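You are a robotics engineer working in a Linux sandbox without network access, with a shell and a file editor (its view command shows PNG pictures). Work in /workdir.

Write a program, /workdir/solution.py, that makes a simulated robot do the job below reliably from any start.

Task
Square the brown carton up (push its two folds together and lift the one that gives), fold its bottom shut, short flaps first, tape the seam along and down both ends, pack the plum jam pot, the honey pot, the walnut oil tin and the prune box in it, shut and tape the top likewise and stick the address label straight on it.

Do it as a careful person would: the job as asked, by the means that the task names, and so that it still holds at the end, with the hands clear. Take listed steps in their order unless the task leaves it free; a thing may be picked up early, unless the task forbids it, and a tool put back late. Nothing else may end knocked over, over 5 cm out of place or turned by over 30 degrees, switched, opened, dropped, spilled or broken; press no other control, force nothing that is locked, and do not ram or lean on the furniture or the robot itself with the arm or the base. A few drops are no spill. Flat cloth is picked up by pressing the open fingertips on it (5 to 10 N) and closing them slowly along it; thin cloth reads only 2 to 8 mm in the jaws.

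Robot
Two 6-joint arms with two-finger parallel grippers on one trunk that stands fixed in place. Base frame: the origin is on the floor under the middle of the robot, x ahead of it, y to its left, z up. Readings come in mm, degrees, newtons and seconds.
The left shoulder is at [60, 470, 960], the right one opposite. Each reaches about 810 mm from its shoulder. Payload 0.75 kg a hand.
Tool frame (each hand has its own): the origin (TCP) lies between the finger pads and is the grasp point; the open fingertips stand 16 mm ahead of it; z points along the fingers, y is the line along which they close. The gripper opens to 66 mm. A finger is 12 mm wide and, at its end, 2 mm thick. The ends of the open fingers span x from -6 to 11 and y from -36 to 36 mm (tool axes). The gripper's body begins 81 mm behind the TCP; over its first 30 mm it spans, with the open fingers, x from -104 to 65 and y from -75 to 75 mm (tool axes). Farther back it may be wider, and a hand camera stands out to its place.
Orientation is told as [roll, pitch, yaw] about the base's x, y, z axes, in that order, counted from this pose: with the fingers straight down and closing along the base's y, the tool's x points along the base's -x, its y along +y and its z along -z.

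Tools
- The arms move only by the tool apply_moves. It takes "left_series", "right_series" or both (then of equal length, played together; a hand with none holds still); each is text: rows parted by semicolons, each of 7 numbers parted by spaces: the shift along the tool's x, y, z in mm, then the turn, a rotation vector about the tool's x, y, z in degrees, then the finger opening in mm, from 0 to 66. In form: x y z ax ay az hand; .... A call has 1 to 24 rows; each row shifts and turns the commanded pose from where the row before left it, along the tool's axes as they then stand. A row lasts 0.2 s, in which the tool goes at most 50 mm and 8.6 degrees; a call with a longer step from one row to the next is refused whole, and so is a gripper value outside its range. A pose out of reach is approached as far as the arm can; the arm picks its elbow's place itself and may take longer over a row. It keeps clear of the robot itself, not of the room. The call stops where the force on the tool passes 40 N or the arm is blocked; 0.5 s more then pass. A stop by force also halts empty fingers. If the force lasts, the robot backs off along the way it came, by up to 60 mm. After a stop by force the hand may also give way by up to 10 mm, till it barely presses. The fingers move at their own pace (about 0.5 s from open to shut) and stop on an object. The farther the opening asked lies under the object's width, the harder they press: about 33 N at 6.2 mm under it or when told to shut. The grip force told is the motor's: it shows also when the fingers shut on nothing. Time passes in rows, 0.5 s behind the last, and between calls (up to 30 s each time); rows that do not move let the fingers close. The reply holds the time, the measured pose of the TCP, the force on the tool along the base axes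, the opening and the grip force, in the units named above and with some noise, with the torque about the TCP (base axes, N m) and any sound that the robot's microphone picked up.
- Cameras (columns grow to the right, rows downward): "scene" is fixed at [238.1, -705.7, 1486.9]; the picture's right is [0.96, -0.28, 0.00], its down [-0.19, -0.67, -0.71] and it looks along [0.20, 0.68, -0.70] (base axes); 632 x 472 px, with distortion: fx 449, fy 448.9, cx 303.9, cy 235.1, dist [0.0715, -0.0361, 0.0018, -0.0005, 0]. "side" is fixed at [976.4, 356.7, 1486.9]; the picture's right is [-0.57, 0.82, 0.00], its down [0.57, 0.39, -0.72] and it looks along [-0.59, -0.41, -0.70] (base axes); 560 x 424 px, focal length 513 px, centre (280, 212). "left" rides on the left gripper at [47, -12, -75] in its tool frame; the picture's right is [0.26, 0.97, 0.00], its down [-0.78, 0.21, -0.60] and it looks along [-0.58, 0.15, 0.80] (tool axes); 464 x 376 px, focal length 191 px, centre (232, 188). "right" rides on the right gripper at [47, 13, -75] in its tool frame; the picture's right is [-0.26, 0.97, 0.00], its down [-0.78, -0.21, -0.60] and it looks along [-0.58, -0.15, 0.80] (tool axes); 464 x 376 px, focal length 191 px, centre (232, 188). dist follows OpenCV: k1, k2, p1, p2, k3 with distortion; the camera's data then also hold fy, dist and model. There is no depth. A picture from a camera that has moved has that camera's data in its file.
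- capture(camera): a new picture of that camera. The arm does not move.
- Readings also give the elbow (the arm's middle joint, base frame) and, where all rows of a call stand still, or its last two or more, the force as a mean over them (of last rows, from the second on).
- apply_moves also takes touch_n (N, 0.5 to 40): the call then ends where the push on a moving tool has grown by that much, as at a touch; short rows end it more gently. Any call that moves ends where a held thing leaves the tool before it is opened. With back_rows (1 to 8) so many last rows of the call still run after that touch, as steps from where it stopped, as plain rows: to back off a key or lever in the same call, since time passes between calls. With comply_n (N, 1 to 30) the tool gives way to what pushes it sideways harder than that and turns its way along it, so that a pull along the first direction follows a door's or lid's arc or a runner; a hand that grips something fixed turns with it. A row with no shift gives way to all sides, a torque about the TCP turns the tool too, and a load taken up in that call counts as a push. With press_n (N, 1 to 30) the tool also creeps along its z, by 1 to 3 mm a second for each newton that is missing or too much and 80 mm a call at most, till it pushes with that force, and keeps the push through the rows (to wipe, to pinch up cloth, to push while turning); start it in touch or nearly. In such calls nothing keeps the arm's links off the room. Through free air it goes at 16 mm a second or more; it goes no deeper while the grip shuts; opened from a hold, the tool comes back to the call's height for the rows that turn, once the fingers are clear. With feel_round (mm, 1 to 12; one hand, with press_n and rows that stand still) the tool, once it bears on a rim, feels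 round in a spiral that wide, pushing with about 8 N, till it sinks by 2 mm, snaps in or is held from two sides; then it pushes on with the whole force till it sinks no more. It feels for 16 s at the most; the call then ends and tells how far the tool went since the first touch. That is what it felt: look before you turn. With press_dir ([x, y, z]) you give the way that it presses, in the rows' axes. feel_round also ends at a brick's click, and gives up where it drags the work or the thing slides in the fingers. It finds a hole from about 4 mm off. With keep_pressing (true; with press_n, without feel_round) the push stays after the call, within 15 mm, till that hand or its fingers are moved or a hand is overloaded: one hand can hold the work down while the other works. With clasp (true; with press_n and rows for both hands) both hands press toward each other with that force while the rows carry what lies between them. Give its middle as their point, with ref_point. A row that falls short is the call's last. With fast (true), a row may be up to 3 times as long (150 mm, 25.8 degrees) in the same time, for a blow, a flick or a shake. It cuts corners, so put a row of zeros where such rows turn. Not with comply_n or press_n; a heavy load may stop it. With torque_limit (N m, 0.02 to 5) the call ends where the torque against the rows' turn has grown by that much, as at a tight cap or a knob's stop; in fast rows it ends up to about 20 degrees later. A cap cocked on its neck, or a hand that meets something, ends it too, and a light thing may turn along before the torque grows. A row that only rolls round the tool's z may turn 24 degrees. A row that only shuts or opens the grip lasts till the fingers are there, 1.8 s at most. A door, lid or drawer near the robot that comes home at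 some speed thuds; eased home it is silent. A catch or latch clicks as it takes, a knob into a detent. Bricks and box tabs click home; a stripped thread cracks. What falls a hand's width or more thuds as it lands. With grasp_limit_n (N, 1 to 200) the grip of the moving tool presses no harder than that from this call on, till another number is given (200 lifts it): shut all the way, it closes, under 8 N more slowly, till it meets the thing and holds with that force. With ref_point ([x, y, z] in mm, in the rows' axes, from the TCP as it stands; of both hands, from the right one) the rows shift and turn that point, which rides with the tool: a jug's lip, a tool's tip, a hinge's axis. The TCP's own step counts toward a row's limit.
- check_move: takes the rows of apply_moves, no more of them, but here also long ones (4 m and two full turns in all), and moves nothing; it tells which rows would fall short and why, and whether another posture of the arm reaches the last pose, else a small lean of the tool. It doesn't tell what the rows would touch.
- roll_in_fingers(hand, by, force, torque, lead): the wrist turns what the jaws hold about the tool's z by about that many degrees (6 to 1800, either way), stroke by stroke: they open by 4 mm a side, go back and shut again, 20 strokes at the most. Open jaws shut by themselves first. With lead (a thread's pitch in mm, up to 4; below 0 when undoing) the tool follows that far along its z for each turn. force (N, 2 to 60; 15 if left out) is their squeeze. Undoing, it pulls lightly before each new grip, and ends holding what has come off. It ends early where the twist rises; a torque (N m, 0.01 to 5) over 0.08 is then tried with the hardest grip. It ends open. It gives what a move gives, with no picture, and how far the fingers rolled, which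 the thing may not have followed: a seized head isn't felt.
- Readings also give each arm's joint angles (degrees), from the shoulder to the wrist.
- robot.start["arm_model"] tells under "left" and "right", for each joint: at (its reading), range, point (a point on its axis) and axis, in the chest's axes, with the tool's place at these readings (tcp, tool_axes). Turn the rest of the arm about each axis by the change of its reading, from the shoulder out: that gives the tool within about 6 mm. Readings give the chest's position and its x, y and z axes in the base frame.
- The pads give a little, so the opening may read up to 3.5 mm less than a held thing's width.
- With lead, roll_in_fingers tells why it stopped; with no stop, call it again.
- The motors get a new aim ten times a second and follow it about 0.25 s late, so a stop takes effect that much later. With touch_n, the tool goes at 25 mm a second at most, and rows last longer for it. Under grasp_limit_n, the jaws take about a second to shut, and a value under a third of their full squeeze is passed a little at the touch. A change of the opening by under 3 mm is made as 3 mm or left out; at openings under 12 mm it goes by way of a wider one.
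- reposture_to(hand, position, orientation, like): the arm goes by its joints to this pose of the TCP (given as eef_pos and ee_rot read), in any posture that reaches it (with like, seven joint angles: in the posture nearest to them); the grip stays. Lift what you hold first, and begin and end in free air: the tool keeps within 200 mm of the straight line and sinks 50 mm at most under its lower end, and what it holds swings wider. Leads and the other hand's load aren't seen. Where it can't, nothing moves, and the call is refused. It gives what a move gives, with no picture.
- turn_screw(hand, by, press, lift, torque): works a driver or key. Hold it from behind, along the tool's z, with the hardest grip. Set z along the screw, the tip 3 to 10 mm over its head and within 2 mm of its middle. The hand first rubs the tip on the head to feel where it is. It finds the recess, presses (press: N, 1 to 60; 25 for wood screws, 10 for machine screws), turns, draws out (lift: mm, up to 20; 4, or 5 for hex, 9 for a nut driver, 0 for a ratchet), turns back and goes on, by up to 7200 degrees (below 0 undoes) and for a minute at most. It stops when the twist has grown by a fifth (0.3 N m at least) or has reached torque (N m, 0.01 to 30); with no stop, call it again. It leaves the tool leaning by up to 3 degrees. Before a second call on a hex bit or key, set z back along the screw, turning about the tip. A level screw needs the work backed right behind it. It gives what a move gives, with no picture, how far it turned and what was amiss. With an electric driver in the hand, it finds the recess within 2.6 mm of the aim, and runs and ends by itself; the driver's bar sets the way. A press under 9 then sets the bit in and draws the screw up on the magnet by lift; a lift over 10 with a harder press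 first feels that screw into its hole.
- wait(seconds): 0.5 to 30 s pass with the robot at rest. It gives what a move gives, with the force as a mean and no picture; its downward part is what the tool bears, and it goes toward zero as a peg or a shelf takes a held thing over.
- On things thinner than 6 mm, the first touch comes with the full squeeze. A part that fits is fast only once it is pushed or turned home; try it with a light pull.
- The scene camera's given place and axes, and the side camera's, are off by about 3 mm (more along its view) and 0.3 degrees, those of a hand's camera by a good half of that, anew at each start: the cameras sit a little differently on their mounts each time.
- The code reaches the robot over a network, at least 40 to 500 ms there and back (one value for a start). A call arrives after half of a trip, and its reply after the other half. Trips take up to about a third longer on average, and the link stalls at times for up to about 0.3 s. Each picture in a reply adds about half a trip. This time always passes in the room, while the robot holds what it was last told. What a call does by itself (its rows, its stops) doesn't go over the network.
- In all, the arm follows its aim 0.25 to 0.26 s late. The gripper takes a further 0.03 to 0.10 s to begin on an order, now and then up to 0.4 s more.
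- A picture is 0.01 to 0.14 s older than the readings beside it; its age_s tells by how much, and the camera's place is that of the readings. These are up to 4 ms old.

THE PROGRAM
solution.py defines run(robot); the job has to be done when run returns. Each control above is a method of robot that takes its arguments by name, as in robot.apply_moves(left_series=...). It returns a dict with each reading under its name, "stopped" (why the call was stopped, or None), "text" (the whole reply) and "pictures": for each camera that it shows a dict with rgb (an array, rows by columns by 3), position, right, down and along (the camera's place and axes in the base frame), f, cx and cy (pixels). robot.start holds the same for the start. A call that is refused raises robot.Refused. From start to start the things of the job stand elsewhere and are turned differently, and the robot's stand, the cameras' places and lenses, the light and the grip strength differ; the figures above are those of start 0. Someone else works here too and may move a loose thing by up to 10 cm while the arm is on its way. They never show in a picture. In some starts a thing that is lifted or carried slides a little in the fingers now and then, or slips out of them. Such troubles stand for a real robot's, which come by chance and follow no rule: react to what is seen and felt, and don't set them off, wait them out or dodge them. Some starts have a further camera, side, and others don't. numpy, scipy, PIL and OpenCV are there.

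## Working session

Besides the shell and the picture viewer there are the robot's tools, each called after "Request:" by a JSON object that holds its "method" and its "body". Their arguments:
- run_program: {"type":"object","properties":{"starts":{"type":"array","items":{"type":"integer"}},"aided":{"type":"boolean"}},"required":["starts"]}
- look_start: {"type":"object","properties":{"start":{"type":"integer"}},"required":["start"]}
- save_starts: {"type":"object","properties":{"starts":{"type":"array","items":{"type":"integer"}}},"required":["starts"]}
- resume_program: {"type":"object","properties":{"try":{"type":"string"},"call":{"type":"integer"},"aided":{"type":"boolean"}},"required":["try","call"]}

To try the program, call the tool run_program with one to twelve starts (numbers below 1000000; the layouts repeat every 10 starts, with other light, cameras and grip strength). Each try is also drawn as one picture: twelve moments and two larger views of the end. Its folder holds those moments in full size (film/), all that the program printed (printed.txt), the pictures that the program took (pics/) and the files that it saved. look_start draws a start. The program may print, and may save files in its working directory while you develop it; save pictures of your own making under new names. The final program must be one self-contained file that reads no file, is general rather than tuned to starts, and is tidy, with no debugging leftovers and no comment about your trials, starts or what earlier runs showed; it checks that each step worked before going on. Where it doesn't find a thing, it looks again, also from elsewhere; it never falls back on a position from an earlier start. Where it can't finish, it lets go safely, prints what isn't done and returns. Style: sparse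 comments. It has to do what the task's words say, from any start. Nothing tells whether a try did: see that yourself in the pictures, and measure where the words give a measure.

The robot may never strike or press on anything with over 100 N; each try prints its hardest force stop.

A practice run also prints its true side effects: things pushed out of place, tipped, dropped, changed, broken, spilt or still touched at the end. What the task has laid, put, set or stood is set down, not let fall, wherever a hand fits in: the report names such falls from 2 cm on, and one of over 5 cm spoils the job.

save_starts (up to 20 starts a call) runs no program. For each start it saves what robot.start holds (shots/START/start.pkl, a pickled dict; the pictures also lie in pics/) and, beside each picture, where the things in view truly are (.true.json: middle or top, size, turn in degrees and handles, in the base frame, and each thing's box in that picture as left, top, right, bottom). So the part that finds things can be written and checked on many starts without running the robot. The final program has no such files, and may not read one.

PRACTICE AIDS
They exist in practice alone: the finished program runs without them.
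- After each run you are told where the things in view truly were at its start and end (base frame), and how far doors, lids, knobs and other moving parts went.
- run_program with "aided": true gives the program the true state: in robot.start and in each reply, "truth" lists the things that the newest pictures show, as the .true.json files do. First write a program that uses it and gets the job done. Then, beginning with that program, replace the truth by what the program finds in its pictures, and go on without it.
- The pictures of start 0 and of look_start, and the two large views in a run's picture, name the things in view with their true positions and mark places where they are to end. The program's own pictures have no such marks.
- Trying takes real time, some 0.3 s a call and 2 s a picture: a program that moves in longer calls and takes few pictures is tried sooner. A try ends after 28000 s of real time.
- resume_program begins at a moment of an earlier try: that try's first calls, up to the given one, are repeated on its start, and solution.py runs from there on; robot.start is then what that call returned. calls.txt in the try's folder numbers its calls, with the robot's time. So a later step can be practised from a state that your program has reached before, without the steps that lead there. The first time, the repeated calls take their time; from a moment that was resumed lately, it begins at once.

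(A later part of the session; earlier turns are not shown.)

```bash
cd /workdir
for s in 61 63 65 67 69 64 72 68 70 73 75 77; do echo "== $s"; grep -h "FALSE\|UNSEEN\|BAD\|REVISED\|AGAIN\|INJECT\|FOUND\|stopped\|out of reach\|FAILED\|MARK - slide\|TAPED\|thud" runs/090_start$s/dev.txt | cut -c1-200; done
```

```text
== 61
L102 raise_flap:91 q0.54 n115 err[-0.6, -1.3, -2.5] yaw0.0 tilt2 sh-0.0  worst12 BAD
L135 open_sleeve:114 q0.57 n126 err[1.1, 2.3, -5.1] yaw-0.4 tilt3 sh-0.5 {'bb': 11} worst24 BAD
L166 open_sleeve:125 q0.70 n162 err[-0.5, 0.4, -3.8] yaw0.7 tilt2 sh-0.3 {'bb': -5, 'rb': 6} worst10 BAD
L175 open_sleeve:127 q0.64 n180 err[-0.9, -0.5, -4.3] yaw0.8 tilt3 sh0.5 {'bb': -5, 'rb': 6} worst12 BAD
L184 stand_up:147 q0.57 n130 err[-0.1, -0.7, -1.7] yaw0.3 tilt1 sh-0.2 {'bb': 11, 'rb': 6} worst11 BAD
L190 take_flap:37 q0.60 n133 err[-0.4, -0.4, -1.7] yaw0.6 tilt1 sh-0.4 {'bb': 12, 'rb': 6} worst14 BAD
TAPED423 True [[0.75, 0.72], [0.78, 0.74], [0.75, 0.76], [0.6], [0.68, 0.78]]
  >> 514 stopped in row 7 (left hand): the held thing left the tool; the comman []
FALSE515 lower_in ['plum jam pot']
FALSE515 lower_in ['plum jam pot']
FOUND526 plum jam pot lie0 [375.  410.3 740. ] -0 (array([375.5, 410.9, 771. ]), -27.0, 0)
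FALSE526 pack ['plum jam pot']
TAPED843 True [[0.81, 0.73, 0.76, 0.48], [0.74, 0.74, 0.73], [0.73, 0.79, 0.67], [0.61], [0.8, 0.78]]
== 63
L102 raise_flap:91 q0.57 n111 err[0.8, -5.1, -2.5] yaw0.3 tilt3 sh-0.1  worst14 BAD
L135 open_sleeve:114 q0.61 n126 err[0.9, -3.2, -5.0] yaw0.8 tilt2 sh-0.8  worst12 BAD
L166 open_sleeve:125 q0.65 n172 err[-0.4, -1.7, -3.5] yaw0.8 tilt3 sh1.0 {'bb': -5, 'rb': 9} worst11 BAD
L175 open_sleeve:127 q0.63 n169 err[-0.7, -2.1, -4.6] yaw1.2 tilt3 sh1.2 {'bb': -7, 'rb': 9} worst14 BAD
L184 stand_up:147 q0.53 n131 err[0.1, -1.7, -0.4] yaw0.3 tilt0 sh-0.7 {'rb': 8} worst12 BAD
L190 take_flap:37 q0.52 n104 err[0.4, -1.8, -0.4] yaw0.6 tilt0 sh-0.9 {'bb': 4, 'rb': 8} worst13 BAD
L208 squeeze:160 q0.55 n121 err[-0.4, 0.3, 0.7] yaw0.0 tilt1 sh1.0 {'bb': 6, 'rb': 8} worst15 BAD
L230 make_square:173 q0.55 n152 err[-1.4, 1.1, 0.2] yaw0.1 tilt0 sh-0.1 {'rb': 8} worst11 BAD
L239 fold_short_flaps:74 q0.50 n126 err[-1.6, 1.7, 0.1] yaw-0.2 tilt0 sh-0.1 {'rb': 8} worst12 BAD
L286 fold_first_flap:116 q0.55 n88 err[-1.1, 1.4, 0.2] yaw0.6 tilt0 sh-0.8 {'lb': -7, 'rb': -6} worst10 BAD
TAPED424 True [[0.73, 0.55], [-0.24, 0.28], [0.31], [0.62], [0.79]]
TAPED823 True [[0.72, 0.42, 0.76, 0.56], [-0.14, 0.35, 0.72], [0.66], [0.51], [0.75]]
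== 65
L109 raise_flap:91 q0.57 n136 err[-1.7, -0.6, -2.6] yaw0.3 tilt3 sh-0.0  worst13 BAD
L181 open_sleeve:127 q0.68 n193 err[-1.5, -0.1, -3.3] yaw0.7 tilt2 sh0.2 {'bb': -5, 'rb': 7} worst10 BAD
L190 stand_up:147 q0.68 n168 err[-0.5, -0.5, 0.2] yaw-0.2 tilt0 sh-0.1 {'bb': 19, 'rb': 7} worst26 BAD
L196 take_flap:37 q0.65 n150 err[-0.7, -0.7, -0.1] yaw-0.2 tilt0 sh0.3 {'bb': 19, 'rb': 7} worst25 BAD
L214 squeeze:160 q0.70 n146 err[-0.6, -0.3, 2.4] yaw-0.3 tilt1 sh0.1 {'bb': 11, 'rb': 7} worst17 BAD
L245 fold_short_flaps:74 q0.66 n203 err[-1.1, 0.4, 0.1] yaw-0.2 tilt0 sh0.0 {'rb': 7} worst9 BAD
L292 fold_first_flap:116 q0.61 n103 err[-1.6, 1.0, 0.2] yaw-0.3 tilt0 sh0.6 {'fb': 5, 'lb': -7, 'rb': -7} worst10 BAD
TAPED426 True [[0.8, -0.02], [0.81, -0.04], [0.8, 0.07], [0.6, 0.66], [0.76, 0.81]]
TAPED824 True [[0.78, -0.08, 0.78, 0.47], [0.79, -0.16, 0.76], [0.78, -0.08, 0.69], [0.45, 0.57], [0.79, 0.78]]
== 67
L105 raise_flap:91 q0.61 n118 err[0.0, -1.0, -2.1] yaw0.5 tilt2 sh0.0  worst11 BAD
L138 open_sleeve:114 q0.60 n127 err[1.0, 0.8, -5.8] yaw0.2 tilt3 sh-0.6 {'bb': -4} worst14 BAD
L178 open_sleeve:127 q0.62 n175 err[0.5, -1.1, -3.6] yaw0.8 tilt2 sh0.7 {'bb': -4, 'rb': 7} worst11 BAD
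L187 stand_up:147 q0.52 n122 err[0.5, -0.3, -1.9] yaw0.2 tilt1 sh0.1 {'bb': 4, 'rb': 7} worst12 BAD
L193 take_flap:37 q0.48 n109 err[0.1, -0.7, -2.0] yaw0.3 tilt1 sh0.3 {'bb': 4, 'rb': 7} worst13 BAD
L233 make_square:173 q0.57 n183 err[-0.2, -0.7, 0.2] yaw-0.1 tilt0 sh-0.1 {'rb': 7} worst9 BAD
L242 fold_short_flaps:74 q0.55 n143 err[-0.3, -0.0, 0.1] yaw-0.0 tilt0 sh-0.1 {'rb': 7} worst9 BAD
L289 fold_first_flap:116 q0.51 n87 err[-0.5, 0.3, 0.2] yaw-0.0 tilt0 sh0.1 {'lb': -7, 'rb': -6} worst9 BAD
TAPED427 True [[0.71, 0.0], [0.83, -0.27], [0.83, -0.38], [0.6, 0.66], [0.71, 0.78]]
L694 fold_first_flap:116 q0.55 n77 err[-0.4, -0.4, 0.2] yaw0.1 tilt0 sh0.1 {'lt': -8, 'rt': -6} worst11 BAD
TAPED829 True [[0.79, 0.01, 0.76, 0.53], [0.78, -0.2, 0.74], [0.76, -0.28, 0.69], [0.53], [0.81, 0.77]]
== 69
L108 raise_flap:91 q0.59 n98 err[0.8, -2.1, -2.5] yaw0.8 tilt3 sh-0.0  worst13 BAD
L141 open_sleeve:114 q0.63 n123 err[0.1, -2.1, -5.1] yaw0.6 tilt3 sh-0.5  worst12 BAD
L172 open_sleeve:125 q0.64 n148 err[0.6, -0.4, -4.1] yaw0.7 tilt3 sh-0.1 {'bb': -5, 'rb': 8} worst11 BAD
L181 open_sleeve:127 q0.61 n175 err[-0.4, -2.1, -5.0] yaw0.9 tilt3 sh0.7 {'bb': -7, 'rb': 8} worst14 BAD
L190 stand_up:147 q0.53 n160 err[1.2, -0.8, -0.9] yaw0.9 tilt1 sh-0.9 {'rb': 8} worst14 BAD
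L196 take_flap:37 q0.55 n140 err[1.2, -0.8, -1.2] yaw0.6 tilt1 sh-0.8 {'rb': 8} worst14 BAD
L214 squeeze:160 q0.54 n122 err[-0.9, 0.5, 0.6] yaw-0.2 tilt1 sh1.5 {'fb': 6, 'rb': 8} worst16 BAD
L236 make_square:173 q0.58 n182 err[-1.2, 0.8, 0.2] yaw-0.2 tilt0 sh0.4 {'rb': 8} worst11 BAD
L245 fold_short_flaps:74 q0.55 n153 err[-0.2, 0.1, 0.0] yaw0.1 tilt0 sh-0.0 {'rb': 8} worst11 BAD
L292 fold_first_flap:116 q0.57 n87 err[-1.3, 2.9, 0.3] yaw-0.4 tilt0 sh0.4 {'lb': -7, 'rb': -6} worst9 BAD
TAPED430 True [[0.5, 0.7], [0.57, 0.5], [0.56, 0.15], [0.49, 0.59], [0.81]]
TAPED827 True [[0.61, 0.69, 0.78, 0.45], [0.6, 0.46, 0.74], [0.54, 0.14, 0.68], [0.49, 0.51], [0.77]]
== 64
L104 raise_flap:91 q0.56 n103 err[0.2, 1.0, -2.5] yaw-0.8 tilt3 sh-0.0  worst13 BAD
L137 open_sleeve:114 q0.60 n126 err[0.8, 0.9, -6.0] yaw-0.4 tilt3 sh-0.3  worst15 BAD
L168 open_sleeve:125 q0.68 n160 err[0.9, -0.3, -4.0] yaw0.6 tilt3 sh0.2 {'bb': -4, 'rb': 5} worst11 BAD
L177 open_sleeve:127 q0.64 n168 err[0.9, -0.5, -5.1] yaw0.5 tilt3 sh0.7 {'bb': -6, 'rb': 5} worst14 BAD
TAPED427 True [[0.75, 0.57], [0.79, 0.56], [0.79, 0.67], [0.68], [0.76, 0.8]]
INJECT 523 plum jam pot 0.55
FALSE526 lower_in ['plum jam pot']
FALSE526 lower_in ['plum jam pot']
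FAILED pack the goods at 569: Failure('the plum jam pot is not to be found')   File "/workdir/src/k_pack.py", line 130, in <lambda>
    p=super().find_good(name); t=s.known.get(name); print(f'FOUND{s.n} {name} lie{GOODS[name].index(s.kinds[name])} {p.p} {p.yaw:.0f}',t and (s.gauge@vec(*t['centre']),t['yaw'],t['tilt'])); return p
== 72
L105 raise_flap:91 q0.52 n116 err[-0.4, -1.4, -2.1] yaw-0.1 tilt2 sh-0.0  worst11 BAD
L138 open_sleeve:114 q0.61 n134 err[0.5, 0.5, -5.8] yaw-0.1 tilt3 sh-0.4 {'bb': -5} worst13 BAD
L178 open_sleeve:127 q0.68 n196 err[-0.9, -1.5, -3.1] yaw0.9 tilt2 sh0.7 {'bb': -5, 'rb': 7} worst10 BAD
L187 stand_up:147 q0.54 n134 err[0.5, 0.5, 0.0] yaw0.2 tilt0 sh-0.7 {'rb': 7} worst10 BAD
L193 take_flap:37 q0.54 n115 err[1.3, 1.8, -0.2] yaw0.5 tilt0 sh-1.5 {'rb': 7} worst12 BAD
L211 squeeze:160 q0.59 n111 err[-0.4, -0.8, 1.6] yaw0.2 tilt1 sh1.5 {'rb': 7} worst9 BAD
L242 fold_short_flaps:74 q0.62 n172 err[-0.6, 0.7, 0.1] yaw0.2 tilt0 sh-0.2 {'rb': 7} worst9 BAD
L289 fold_first_flap:116 q0.55 n76 err[-0.8, 1.3, 0.2] yaw0.3 tilt0 sh0.4 {'lb': -7, 'rb': -6} worst9 BAD
TAPED425 True [[0.77, 0.64], [0.8, 0.56], [0.81], [0.58], [0.75, 0.79]]
INJECT 547 honey pot 0.4
  >> 549 None ['heard: thud']
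FALSE550 lower_in ['honey pot']
FALSE550 lower_in ['honey pot']
FOUND561 honey pot lie1 [399.6 182.3 740. ] 112 (array([397.7, 184.9, 766. ]), -160.0, 90)
FALSE561 pack ['honey pot']
MARK - slide 562
MARK - slide 596
  >> 883 None ["left hand out of reach, approached as far as the arm can: row 1 (row 1: the arm can't take that pose from this"]
TAPED897 True [[0.79, 0.61, 0.77, 0.48], [0.79, 0.58, 0.7], [0.75, 0.67], [0.52], [0.85, 0.77]]
== 68
L108 raise_flap:91 q0.51 n73 err[1.1, -3.3, -2.5] yaw-1.1 tilt3 sh-0.0  worst13 BAD
L141 open_sleeve:114 q0.60 n99 err[2.4, 0.4, -3.9] yaw-0.5 tilt2 sh-0.4  worst10 BAD
L181 open_sleeve:127 q0.61 n129 err[0.7, -2.1, -3.0] yaw0.5 tilt2 sh1.0 {'rb': 7} worst10 BAD
L189 stand_up:147 q0.44/0.44 n108 err[3.1, -3.9, -1.6] yaw-0.5 tilt1 sh0.6 {'bb': 14, 'rb': 6} worst13 BAD
L195 take_flap:37 q0.39/0.39 n88 err[-0.3, -1.5, -2.1] yaw1.4 tilt2 sh-0.7 {'bb': 16, 'rb': 6} worst17 BAD
L244 fold_short_flaps:74 q0.49 n101 err[-0.6, 0.2, 0.1] yaw-0.1 tilt0 sh-0.5 {'rb': 6} worst9 BAD
L292 fold_first_flap:116 q0.54 n89 err[-0.1, 0.8, 0.3] yaw0.0 tilt0 sh0.5 {'lb': -7, 'rb': -6} worst10 BAD
S417 return_gun:130 tape gun UNSEEN
TAPED430 True [[0.61], [0.7, 0.78], [0.71], [0.63], [0.79]]
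L691 fold_first_flap:116 q0.55 n78 err[0.3, 0.2, 0.2] yaw0.1 tilt0 sh0.2 {'lt': -8, 'rt': -6} worst10 BAD
L789 tape_far_end:104 q0.45/0.50 n70 err[44.1, -34.7, 0.2] yaw-0.5 tilt0 sh-2.4  worst60 BAD
TAPED834 False [[0.52, 0.43], [0.45, 0.74], [0.71, 0.67], [0.01], [0.69]]
MARK - slide 835
  >> 842 None ["right hand out of reach, approached as far as the arm can: row 2 (row 2: the arm would meet the robot's body; "]
  >> 843 None ["right hand out of reach, approached as far as the arm can: row 2 (row 2: the arm would meet the robot's body; "]
  >> 844 None ["right hand out of reach, approached as far as the arm can: row 1 (row 1: the arm would meet the robot's body; "]
  >> 845 None ["right hand out of reach, approached as far as the arm can: row 2 (row 2: the arm would meet the robot's body; "]
  >> 846 None ["right hand out of reach, approached as far as the arm can: row 3 (row 3: the arm would meet the robot's body; "]
  >> 847 None ["right hand out of reach, approached as far as the arm can: row 4 (row 4: the arm would meet the robot's body; "]
  >> 848 None ["right hand out of reach, approached as far as the arm can: row 4 (row 4: the arm would meet the robot's body; "]
  >> 849 None ["right hand out of reach, approached as far as the arm can: row 5 (row 5: the arm would meet the robot's body; "]
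L855 centre:97 q0.15/0.37 n51 err[72.6, 97.1, -19.0] yaw10.9 tilt11 sh0.0  worst150 BAD
AGAIN874 centre:98 UNSEEN q0.38/0.38/0.38 n37 err[73.9, 98.5, -19.4] yaw10.8 tilt11 sh0.0  worst152 BAD
FAILED tape the top at 874: Failure('the carton is not to be seen')   File "/workdir/src/j_turn.py", line 98, in centre
    def look_again(s,*g): return s.watched('AGAIN',g[0],lambda:Job.look_again(s,*g))
    def look_again(s,*g): return s.watched('AGAIN',g[0],lambda:Job.look_again(s,*g))
  >> 882 None ['right hand out of reach, approached as far as the arm can: row 5 (row 5: joint 6 at its end (1 is at the shoul']
  >> 884 None ['right hand out of reach, approached as far as the arm can: row 1 (row 1: joint 6 at its end (1 is at the shoul']
== 70
L103 raise_flap:91 q0.58 n107 err[-0.4, -0.0, -1.6] yaw0.3 tilt2 sh-0.0  worst9 BAD
L136 open_sleeve:114 q0.57 n117 err[0.5, -0.4, -5.6] yaw0.8 tilt3 sh-0.8  worst13 BAD
L167 open_sleeve:125 q0.67 n165 err[0.4, -0.6, -2.5] yaw0.3 tilt2 sh0.5 {'rb': 8} worst9 BAD
L176 open_sleeve:127 q0.63 n168 err[-0.5, -1.9, -3.4] yaw0.4 tilt2 sh1.3 {'bb': -5, 'rb': 8} worst11 BAD
L185 stand_up:147 q0.52 n139 err[0.5, -1.0, -0.8] yaw0.5 tilt1 sh-0.1 {'bb': 7, 'rb': 8} worst12 BAD
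L191 take_flap:37 q0.52 n132 err[-0.2, -0.8, -1.0] yaw0.7 tilt1 sh-0.2 {'bb': 7, 'rb': 8} worst12 BAD
L209 squeeze:160 q0.52 n121 err[0.1, -1.4, -0.2] yaw0.3 tilt1 sh0.3 {'rb': 8} worst10 BAD
L231 make_square:173 q0.56 n161 err[-0.6, -0.7, 0.1] yaw-0.2 tilt0 sh0.0 {'fb': 5, 'rb': 8} worst9 BAD
L240 fold_short_flaps:74 q0.58 n162 err[-0.5, 0.3, 0.0] yaw-0.0 tilt0 sh0.6 {'fb': 6, 'rb': 8} worst11 BAD
L271 fold_first_flap:112 q0.56 n121 err[-1.4, 0.6, 0.1] yaw0.8 tilt0 sh-1.0 {'fb': 7} worst10 BAD
TAPED424 True [[0.54, 0.54], [0.74, 0.62], [0.68, 0.67], [0.62], [0.81]]
INJECT 578 walnut oil tin 0.35
FALSE581 lower_in ['walnut oil tin']
FALSE581 lower_in ['walnut oil tin']
FOUND592 walnut oil tin lie1 [436.8 279.  740. ] 87 (array([436.8, 279.9, 760. ]), -98.0, 90)
FALSE592 pack ['walnut oil tin']
  >> 602 stopped in row 3 (left hand): the force on the tool passed its limit a []
  >> 604 stopped in row 3 (left hand): the force on the tool passed its limit a []
FALSE605 lower_in ['walnut oil tin']
FALSE605 lower_in ['walnut oil tin']
FOUND616 walnut oil tin lie1 [447.6 278.9 740. ] 87 (array([446.8, 277.9, 760. ]), 177.0, 90)
FALSE616 pack ['walnut oil tin']
L733 fold_first_flap:116 q0.57 n72 err[-0.8, 0.9, 0.3] yaw0.8 tilt0 sh0.5 {'bt': 4, 'lt': -8, 'rt': -7} worst11 BAD
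  >> 854 None ["left hand out of reach, approached as far as the arm can: row 1 (row 1: the arm can't take that pose from this"]
TAPED868 True [[0.47, 0.48, 0.76, 0.59], [0.73, 0.64, 0.74], [0.65, 0.69, 0.68], [0.52], [0.75]]
  >> 880 None ["right hand out of reach, approached as far as the arm can: row 3 (row 3: the arm would meet the robot's body; "]
  >> 883 None ["right hand out of reach, approached as far as the arm can: row 1 (row 1: the arm would meet the robot's body; "]
  >> 886 None ["right hand out of reach, approached as far as the arm can: row 1 (row 1: the arm would meet the robot's body; "]
  >> 889 None ["right hand out of reach, approached as far as the arm can: row 1 (row 1: the arm would meet the robot's body; "]
== 73
L102 raise_flap:91 q0.61 n113 err[0.1, 0.3, -2.1] yaw-0.6 tilt2 sh-0.0  worst11 BAD
L135 open_sleeve:114 q0.62 n125 err[1.3, 1.0, -5.2] yaw-0.4 tilt3 sh-0.3 {'bb': -6} worst12 BAD
L175 open_sleeve:127 q0.67 n162 err[0.8, -1.0, -4.1] yaw0.8 tilt3 sh1.0 {'bb': -6, 'rb': 7} worst12 BAD
L184 stand_up:147 q0.54 n102 err[0.9, -1.2, -0.9] yaw0.2 tilt0 sh0.1 {'rb': 7} worst11 BAD
L190 take_flap:37 q0.48 n90 err[0.3, -0.6, -1.1] yaw0.5 tilt0 sh0.3 {'rb': 7} worst11 BAD
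L230 make_square:173 q0.58 n136 err[-1.0, 0.7, 0.2] yaw-0.1 tilt0 sh-0.3 {'rb': 7} worst9 BAD
L287 fold_first_flap:116 q0.45 n55 err[-1.1, 0.1, 0.3] yaw0.1 tilt0 sh-0.2 {'ft': 4, 'bb': -5, 'lb': -7, 'rb': -6} worst10 BAD
TAPED425 True [[0.71, 0.77], [0.7, 0.79], [-0.46, 0.79], [0.63], [0.75, 0.8]]
INJECT 548 honey pot 0.95
  >> 550 None ['heard: thud']
FALSE551 lower_in ['honey pot']
FALSE551 lower_in ['honey pot']
FOUND564 honey pot lie1 [363.   18.7 747. ] 76 (array([368.8,  34.2, 775. ]), 86.0, 0)
FALSE564 pack ['honey pot']
L692 fold_first_flap:116 q0.48 n48 err[-1.7, -0.3, 0.1] yaw-0.2 tilt0 sh0.5 {'lt': -8, 'rt': -7} worst11 BAD
TAPED827 True [[0.71, 0.8, 0.77, 0.55], [0.7, 0.79, 0.73], [0.76, 0.66], [0.56], [0.79, 0.76]]
== 75
L106 raise_flap:91 q0.56 n130 err[-0.6, -0.1, -3.1] yaw0.3 tilt3 sh-0.0  worst14 BAD
L139 open_sleeve:114 q0.65 n152 err[-0.6, 0.1, -4.0] yaw0.0 tilt2 sh-0.8  worst9 BAD
L170 open_sleeve:125 q0.70 n151 err[0.6, 1.3, -4.1] yaw0.1 tilt3 sh-0.3 {'bb': -8, 'rb': 6} worst12 BAD
L179 open_sleeve:127 q0.66 n175 err[-0.5, 0.7, -5.2] yaw0.3 tilt3 sh0.3 {'bb': -10, 'rb': 6} worst13 BAD
L188 stand_up:147 q0.67 n153 err[-0.6, -0.1, -0.4] yaw0.5 tilt0 sh-0.1 {'rb': 6} worst9 BAD
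L194 take_flap:37 q0.64 n144 err[-0.8, 0.0, -0.5] yaw0.6 tilt1 sh-0.2 {'rb': 6} worst9 BAD
TAPED422 True [[0.62, 0.8], [0.63, 0.81], [0.71, 0.82], [0.65], [0.79, 0.8]]
INJECT 609 prune box 0.6
FALSE612 lower_in ['prune box']
FALSE612 lower_in ['prune box']
FAILED pack the goods at 659: Failure('the prune box is not to be found')   File "/workdir/src/k_pack.py", line 130, in <lambda>
    p=super().find_good(name); t=s.known.get(name); print(f'FOUND{s.n} {name} lie{GOODS[name].index(s.kinds[name])} {p.p} {p.yaw:.0f}',t and (s.gauge@vec(*t['centre']),t['yaw'],t['tilt'])); return p
== 77
L139 open_sleeve:114 q0.63 n125 err[1.4, -1.9, -5.3] yaw0.5 tilt3 sh-0.6  worst12 BAD
L170 open_sleeve:125 q0.66 n161 err[0.6, -0.7, -4.1] yaw0.3 tilt3 sh0.2 {'bb': -5, 'rb': 7} worst11 BAD
L179 open_sleeve:127 q0.62 n184 err[-0.6, -1.9, -4.9] yaw0.9 tilt3 sh1.1 {'bb': -7, 'rb': 7} worst14 BAD
L188 stand_up:147 q0.62 n183 err[0.3, -0.5, -0.5] yaw0.1 tilt0 sh-0.4 {'rb': 7} worst10 BAD
L194 take_flap:37 q0.56 n159 err[0.3, -0.0, -0.5] yaw0.0 tilt0 sh-0.3 {'rb': 7} worst11 BAD
L234 make_square:173 q0.67 n200 err[-1.2, -0.6, 0.2] yaw-0.0 tilt0 sh0.8 {'rb': 7} worst9 BAD
L290 fold_first_flap:116 q0.65 n112 err[-0.6, 1.0, 0.2] yaw-0.5 tilt0 sh0.5 {'lb': -7, 'rb': -5} worst9 BAD
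TAPED426 True [[0.74, -0.23], [0.65, -0.32], [0.33, -0.16], [0.46, 0.64], [0.77]]
INJECT 580 walnut oil tin 0.75
FALSE583 lower_in ['walnut oil tin']
FALSE583 lower_in ['walnut oil tin']
FOUND594 walnut oil tin lie0 [446.7  67.8 747. ] 16 (array([446.5,  68.3, 777. ]), 105.0, 0)
FALSE594 pack ['walnut oil tin']
L688 fold_first_flap:116 q0.60 n83 err[0.2, 0.2, 0.2] yaw0.0 tilt0 sh-0.2 {'lt': -7, 'rt': -5} worst10 BAD
TAPED827 False [[0.72, -0.19, 0.77, 0.5, 0.67], [0.2, -0.14, 0.47, 0.17], [0.02, -0.0, 0.0, 0.0], [0.35, 0.54], [0.78]]
FAILED tape the top at 832: Failure('the right arm finds no way to [435.  69. 914.]')   File "/workdir/dev/job.py", line 130, in main
```

```bash
cd /workdir; ls; wc -l src/*.py
```

```text
dev
old
pics
runs
shots
solution.py
src
start0
tmp
   136 src/a_geometry.py
   347 src/b_arm.py
   136 src/c_camera.py
   170 src/c_edges.py
    80 src/d_carton.py
   125 src/d_things.py
   108 src/e_travel.py
   205 src/f_sight.py
   181 src/g_square.py
   160 src/h_shut.py
   165 src/i_tape.py
   125 src/j_turn.py
   130 src/k_pack.py
    85 src/l_label.py
    28 src/m_job.py
  2181 total
```

```bash
cd /workdir; cat src/i_tape.py src/m_job.py
```

```text
GUN_WEIGHT = 4.5
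HANDLE_WIDTH = 21.8
USUAL_HOLD = Pose((183, 33.5, 2), rot_y(-41) @ rot_z(180))


def tape_shown(views, face):
    """By how much the middle of a face is more orange than its sides, in each picture that shows it."""
    patches = face @ (block((-8, 8), (-12, 12), (0, 0), step=3) + np.outer((0, 45, -45), Y)[:, None])
    for view in views:
        seen = view.sample(view.image, patches)
        chroma, free = sum(tones(seen)[1:]), seen[..., 3] > 250
        if unit(view.pose.p - face.p) @ face.R[:, 2] > 0.2 and free[0].mean() > 0.3 and free[1:].mean() > 0.15:
            yield np.median(chroma[0][free[0]]) - np.median(chroma[1:][free[1:]])


class Taping:
    gun_home = None

    def gun_routes(self, gun):
        grasps = [gun @ Pose((182, 33.5, -1), rot_x(-lean) @ rot_y(-slant) @ rot_z(180))
                  for slant in (36, 29, 22) for lean in (18, 15, 21, 12, 24, 9, 27, 30)]
        grasp = self.roomy(self.left, grasps, 22, elbow=44)[0]
        return [[grasp.ahead(-60) + 20 * Z, grasp]]

    def holds_gun(self):
        return 15 < self.left.width < 28

    def pried(self):
        """By how many degrees a push on the roller has levered the handle askew between the pads."""
        return 3.8 * max(0, self.left.width - HANDLE_WIDTH)

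    def check_hold(self):
        """Sees how the gun lies in the fingers."""
        left, last = self.left, self.hold
        require(self.holds_gun(), 'the tape gun has slipped out of the hand')
        hold = lambda values: Pose(vec(last.p[0], *USUAL_HOLD.p[1:]) + values[3:],
                                   rot_z(values[1]) @ rot_x(values[2]) @ rot_y(values[0]) @ last.R)
        shape = lambda values: THINGS['tape gun'].at(left.pose @ hold(values).inv)
        starts = itertools.product((0, 12, -12), {self.pried(), -self.pried()})
        match = Match([self.view('left', whole=True)], shape, (8, 2, 2, 4, 1, 2), slack=0.3).fit(starts)
        if match.quality > 0.55:
            self.hold = Pose(hold(match.values).p, rot_y(match.values[0]) @ last.R)
        left.load, left.push_at = self.hold.inv @ GUN, self.hold.inv.p

    def drop_grip(self):
        left = self.left
        self.move(left, (left.aim + left.lag, 45, 0 * Z), rest=3)
        left.unload()
        self.move(left, [left.aim.ahead(-30), left.aim.ahead(-60) + 30 * Z], speed=12)

    def take_gun(self):
        left = self.left
        left.grip = 44
        self.find('tape gun')
        grasp = self.close_in(left, 'tape gun', self.gun_routes, wrist=1)[1]
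        self.gun_home = self.gun_home or self.places['tape gun']
        self.move(left, [grasp.ahead(-45), grasp.ahead(-15)], speed=12)
        self.settle({left: grasp}, tolerance=2)
        self.set_grip(left, 0)
        self.hold = USUAL_HOLD
        if self.holds_gun():
            left.load = self.hold.inv @ GUN
            inward = (left.shoulder - grasp.p) * vec(1, 1, 0)
            drawn = lambda reach, up: grasp + unit(inward) * max(0, norm(inward) - reach) + up * Z
            # The shoulder cannot lift the gun at full stretch.
            self.move(left, [(drawn(615, 8), 0, Z), (drawn(604, 35), 0, GUN_WEIGHT * Z), drawn(598, 80), drawn(560, 200)], speed=10)
        if not self.holds_gun():
            self.drop_grip()
        return self.holds_gun()

    def rolling(self, along, up, slope, forward=0.0, upward=0.0):
        """Waypoint with the roller's axle at this place by the seam and the gun's handle rising at this slope."""
        gun = self.top @ Pose((along, 0, up + 2), rot_x(90) @ rot_z(slope))
        return gun @ self.hold, 0, self.top.R @ vec(forward, 0, GUN_WEIGHT + upward)

    def roll(self, *stations, give=None):
        """Along the direction `give` the aim stays with the roller, so that it bears with the station's push alone."""
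        left, roller = self.left, self.hold.inv.p
        for pose, grip, push in (self.rolling(*station) for station in stations):
            if give is not None:
                levered = sind(self.pried()) * norm(np.cross(left.pose.R @ roller, give)) * np.sign(push @ give)
                pose += give * np.clip((left.pose @ roller - pose @ roller) @ give - levered, -16, 16)
                left.lag -= give * (left.lag @ give)
            self.lead({left: (pose, grip, push)}, free=give)

    def tape_near_end(self):
        left, right, seam = self.left, self.right, self.top.R[:, 0]
        self.travel(left, [self.rolling(*station)[0] for station in
                           ((-150, -42, 95), (-124, 0, 90), (-110, 22, 85), (0, 12, 80), (110, 12, 60), (124, -40, 25))], wrist=1)
        self.check_hold()
        self.settle({left: self.rolling(-140, -47, 95)[0]}, tolerance=2.5)
        self.roll((-127, -47, 95), (-123, -47, 95, 3))
        self.roll((-124, -47, 95, 6), *[(-124, up, 95, 6.5, 2) for up in (-45, -33, -20, -8)], (-124, 1, 95, 5, 2), give=seam)
        self.roll((-122, 8, 94, 1, 2))
        self.check_hold()
        self.roll((-118, 17, 92, 1, 2), (-108, 20, 90, 1, 1), (-98, 14, 88, 1, -3))
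        self.roll((-94, 12, 88, 2, -7), (-80, 12, 88, 2, -7), give=Z)
        self.check_hold()
        self.move(right, [(right.aim + 25 * Z, OPEN, 0 * Z), right.aim.ahead(-50) + vec(50, -60, 20)], speed=15)

    def tape_far_end(self):
        left, right, seam = self.left, self.right, self.top.R[:, 0]
        self.approach(right, 0, [self.anchoring(-50, 50), self.anchoring(-50, 0)])
        self.look()
        self.check_hold()
        self.lead({right: [self.anchoring(-50, 22), (self.anchoring(-50, 6), 0, -4 * Z)]})
        self.press({right: -11 * Z})
        self.roll((98, 12, 60, 2, -6), (108, 12, 54, 2, -6), give=Z)
        self.roll((120, 13, 44, 2, -2), (134, 6, 35, 1, -1), (134, -9, 31, 0, -1), (126, -11, 30, -1, -1))
        self.roll((124, -10, 30, -4), *[(124, up, 30, -7, -1) for up in (-8, -19, -31, -42)], give=seam)
        self.check_hold()
        self.move(left, [self.rolling(*station) for station in ((150, -42, 35), (185, -25, 42), (180, 55, 42))], speed=10)
        self.back_off(right)

    def run_tape(self):
        self.tape_near_end()
        self.roll(*[(along, 12, slope, 2, -7) for along, slope in ((-55, 85), (-28, 85), (0, 85), (30, 80), (60, 72), (85, 66))], give=Z)
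        self.tape_far_end()

    def return_gun(self):
        left = self.left
        self.check_hold()
        places = [self.gun_home @ Pose(-shift * Y, rot_z(-turn)) @ Pose(self.hold.p, rot_x(-lean) @ self.hold.R)
                  for lean in range(6, 28, 3) for turn in (0, 3, 6) for shift in (0, 8, 16)]
        place = self.roomy(left, places, 16)[0]
        self.travel(left, [place + 120 * Z, place], wrist=1)
        self.lead({left: [place + up * Z for up in (60, 30, 14, 6)]})
        self.move(left, (place + left.lag, 0, 0 * Z), rest=1)
        self.drop_grip()
        self.spot('tape gun', [self.view('left')]) or self.find('tape gun')

    def is_taped(self):
        """Looks at both ends and at the seam."""
        self.assume(self.carton.but(taped=(self.end,)))
        self.come_to_ends()
        faces = [Pose((along, 0, 2)) for along in (-80, 0, 80)] + [Pose((113.5 * sign, 0, -18), rot_y(90 * sign)) for sign in (1, -1)]
        shown = lambda: [max(tape_shown(self.pictures, self.top @ face), default=0) > 0.2 for face in faces]
        if not all(shown()[:3]):
            self.pictures.append(self.peer(self.left, self.top.p, 230))
        return all(shown())

    def press_seam(self):
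        """Holds the carton for another strip of tape."""
        self.centre()
        if self.expect(90, *LONG):
            self.approach(self.right, OPEN, [self.holding(0, up, OPEN, 0)[0] for up in (60, 5)])
            self.lead({self.right: [self.holding(0, 25, OPEN, 0), self.holding(0, 7, OPEN, 6)]})
            self.press({self.right: -20 * Z}, rest=1)
        else:
            persist(self.fold_long_flaps, 'the long flaps do not fold')

    def tape(self):
        for attempt in range(3):
            if attempt:
                self.press_seam()
            persist(self.take_gun, 'the tape gun does not stay in the hand')
            try:
                self.run_tape()
            except Failure:
                self.move(self.left, (self.left.aim.ahead(-30) + 50 * Z, 0, GUN_WEIGHT * Z), speed=10)
                self.back_off(self.right)
            self.return_gun()
            if self.is_taped():
                return
        raise Failure('the tape does not show along the seam and down both ends')
class Job(Squaring, Shutting, Taping, Turning, Packing, Labelling, Sight):
    def steps(self):
        return [('find the things', self.survey), ('square the carton up', self.square_up),
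                ('shut the bottom', self.shut), ('tape the bottom', self.tape), ('turn the carton over', self.turn_over),
                ('pack the goods', self.pack_all), ('shut the top', self.shut), ('tape the top', self.tape),
                ('stick the label on', self.label)]

    def clear_hands(self):
        """Lets go of what the fingers still hold or press and takes the hands away."""
        for arm in self.arms:
            with contextlib.suppress(Failure):
                self.move(arm, (arm.aim, max(arm.grip, min(OPEN, arm.width + 14)), 0 * Z), rest=3)
                arm.unload()
                self.back_off(arm)


def run(robot):
    job = Job(robot)
    steps = job.steps()
    for number, (_, step) in enumerate(steps):
        try:
            step()
        except Failure as failure:
            job.clear_hands()
            print(f'Stopped because {failure}. Not done:', '; '.join(name for name, _ in steps[number:]))
            return
    job.clear_hands()
    print('The carton is packed, taped and labelled.')
```

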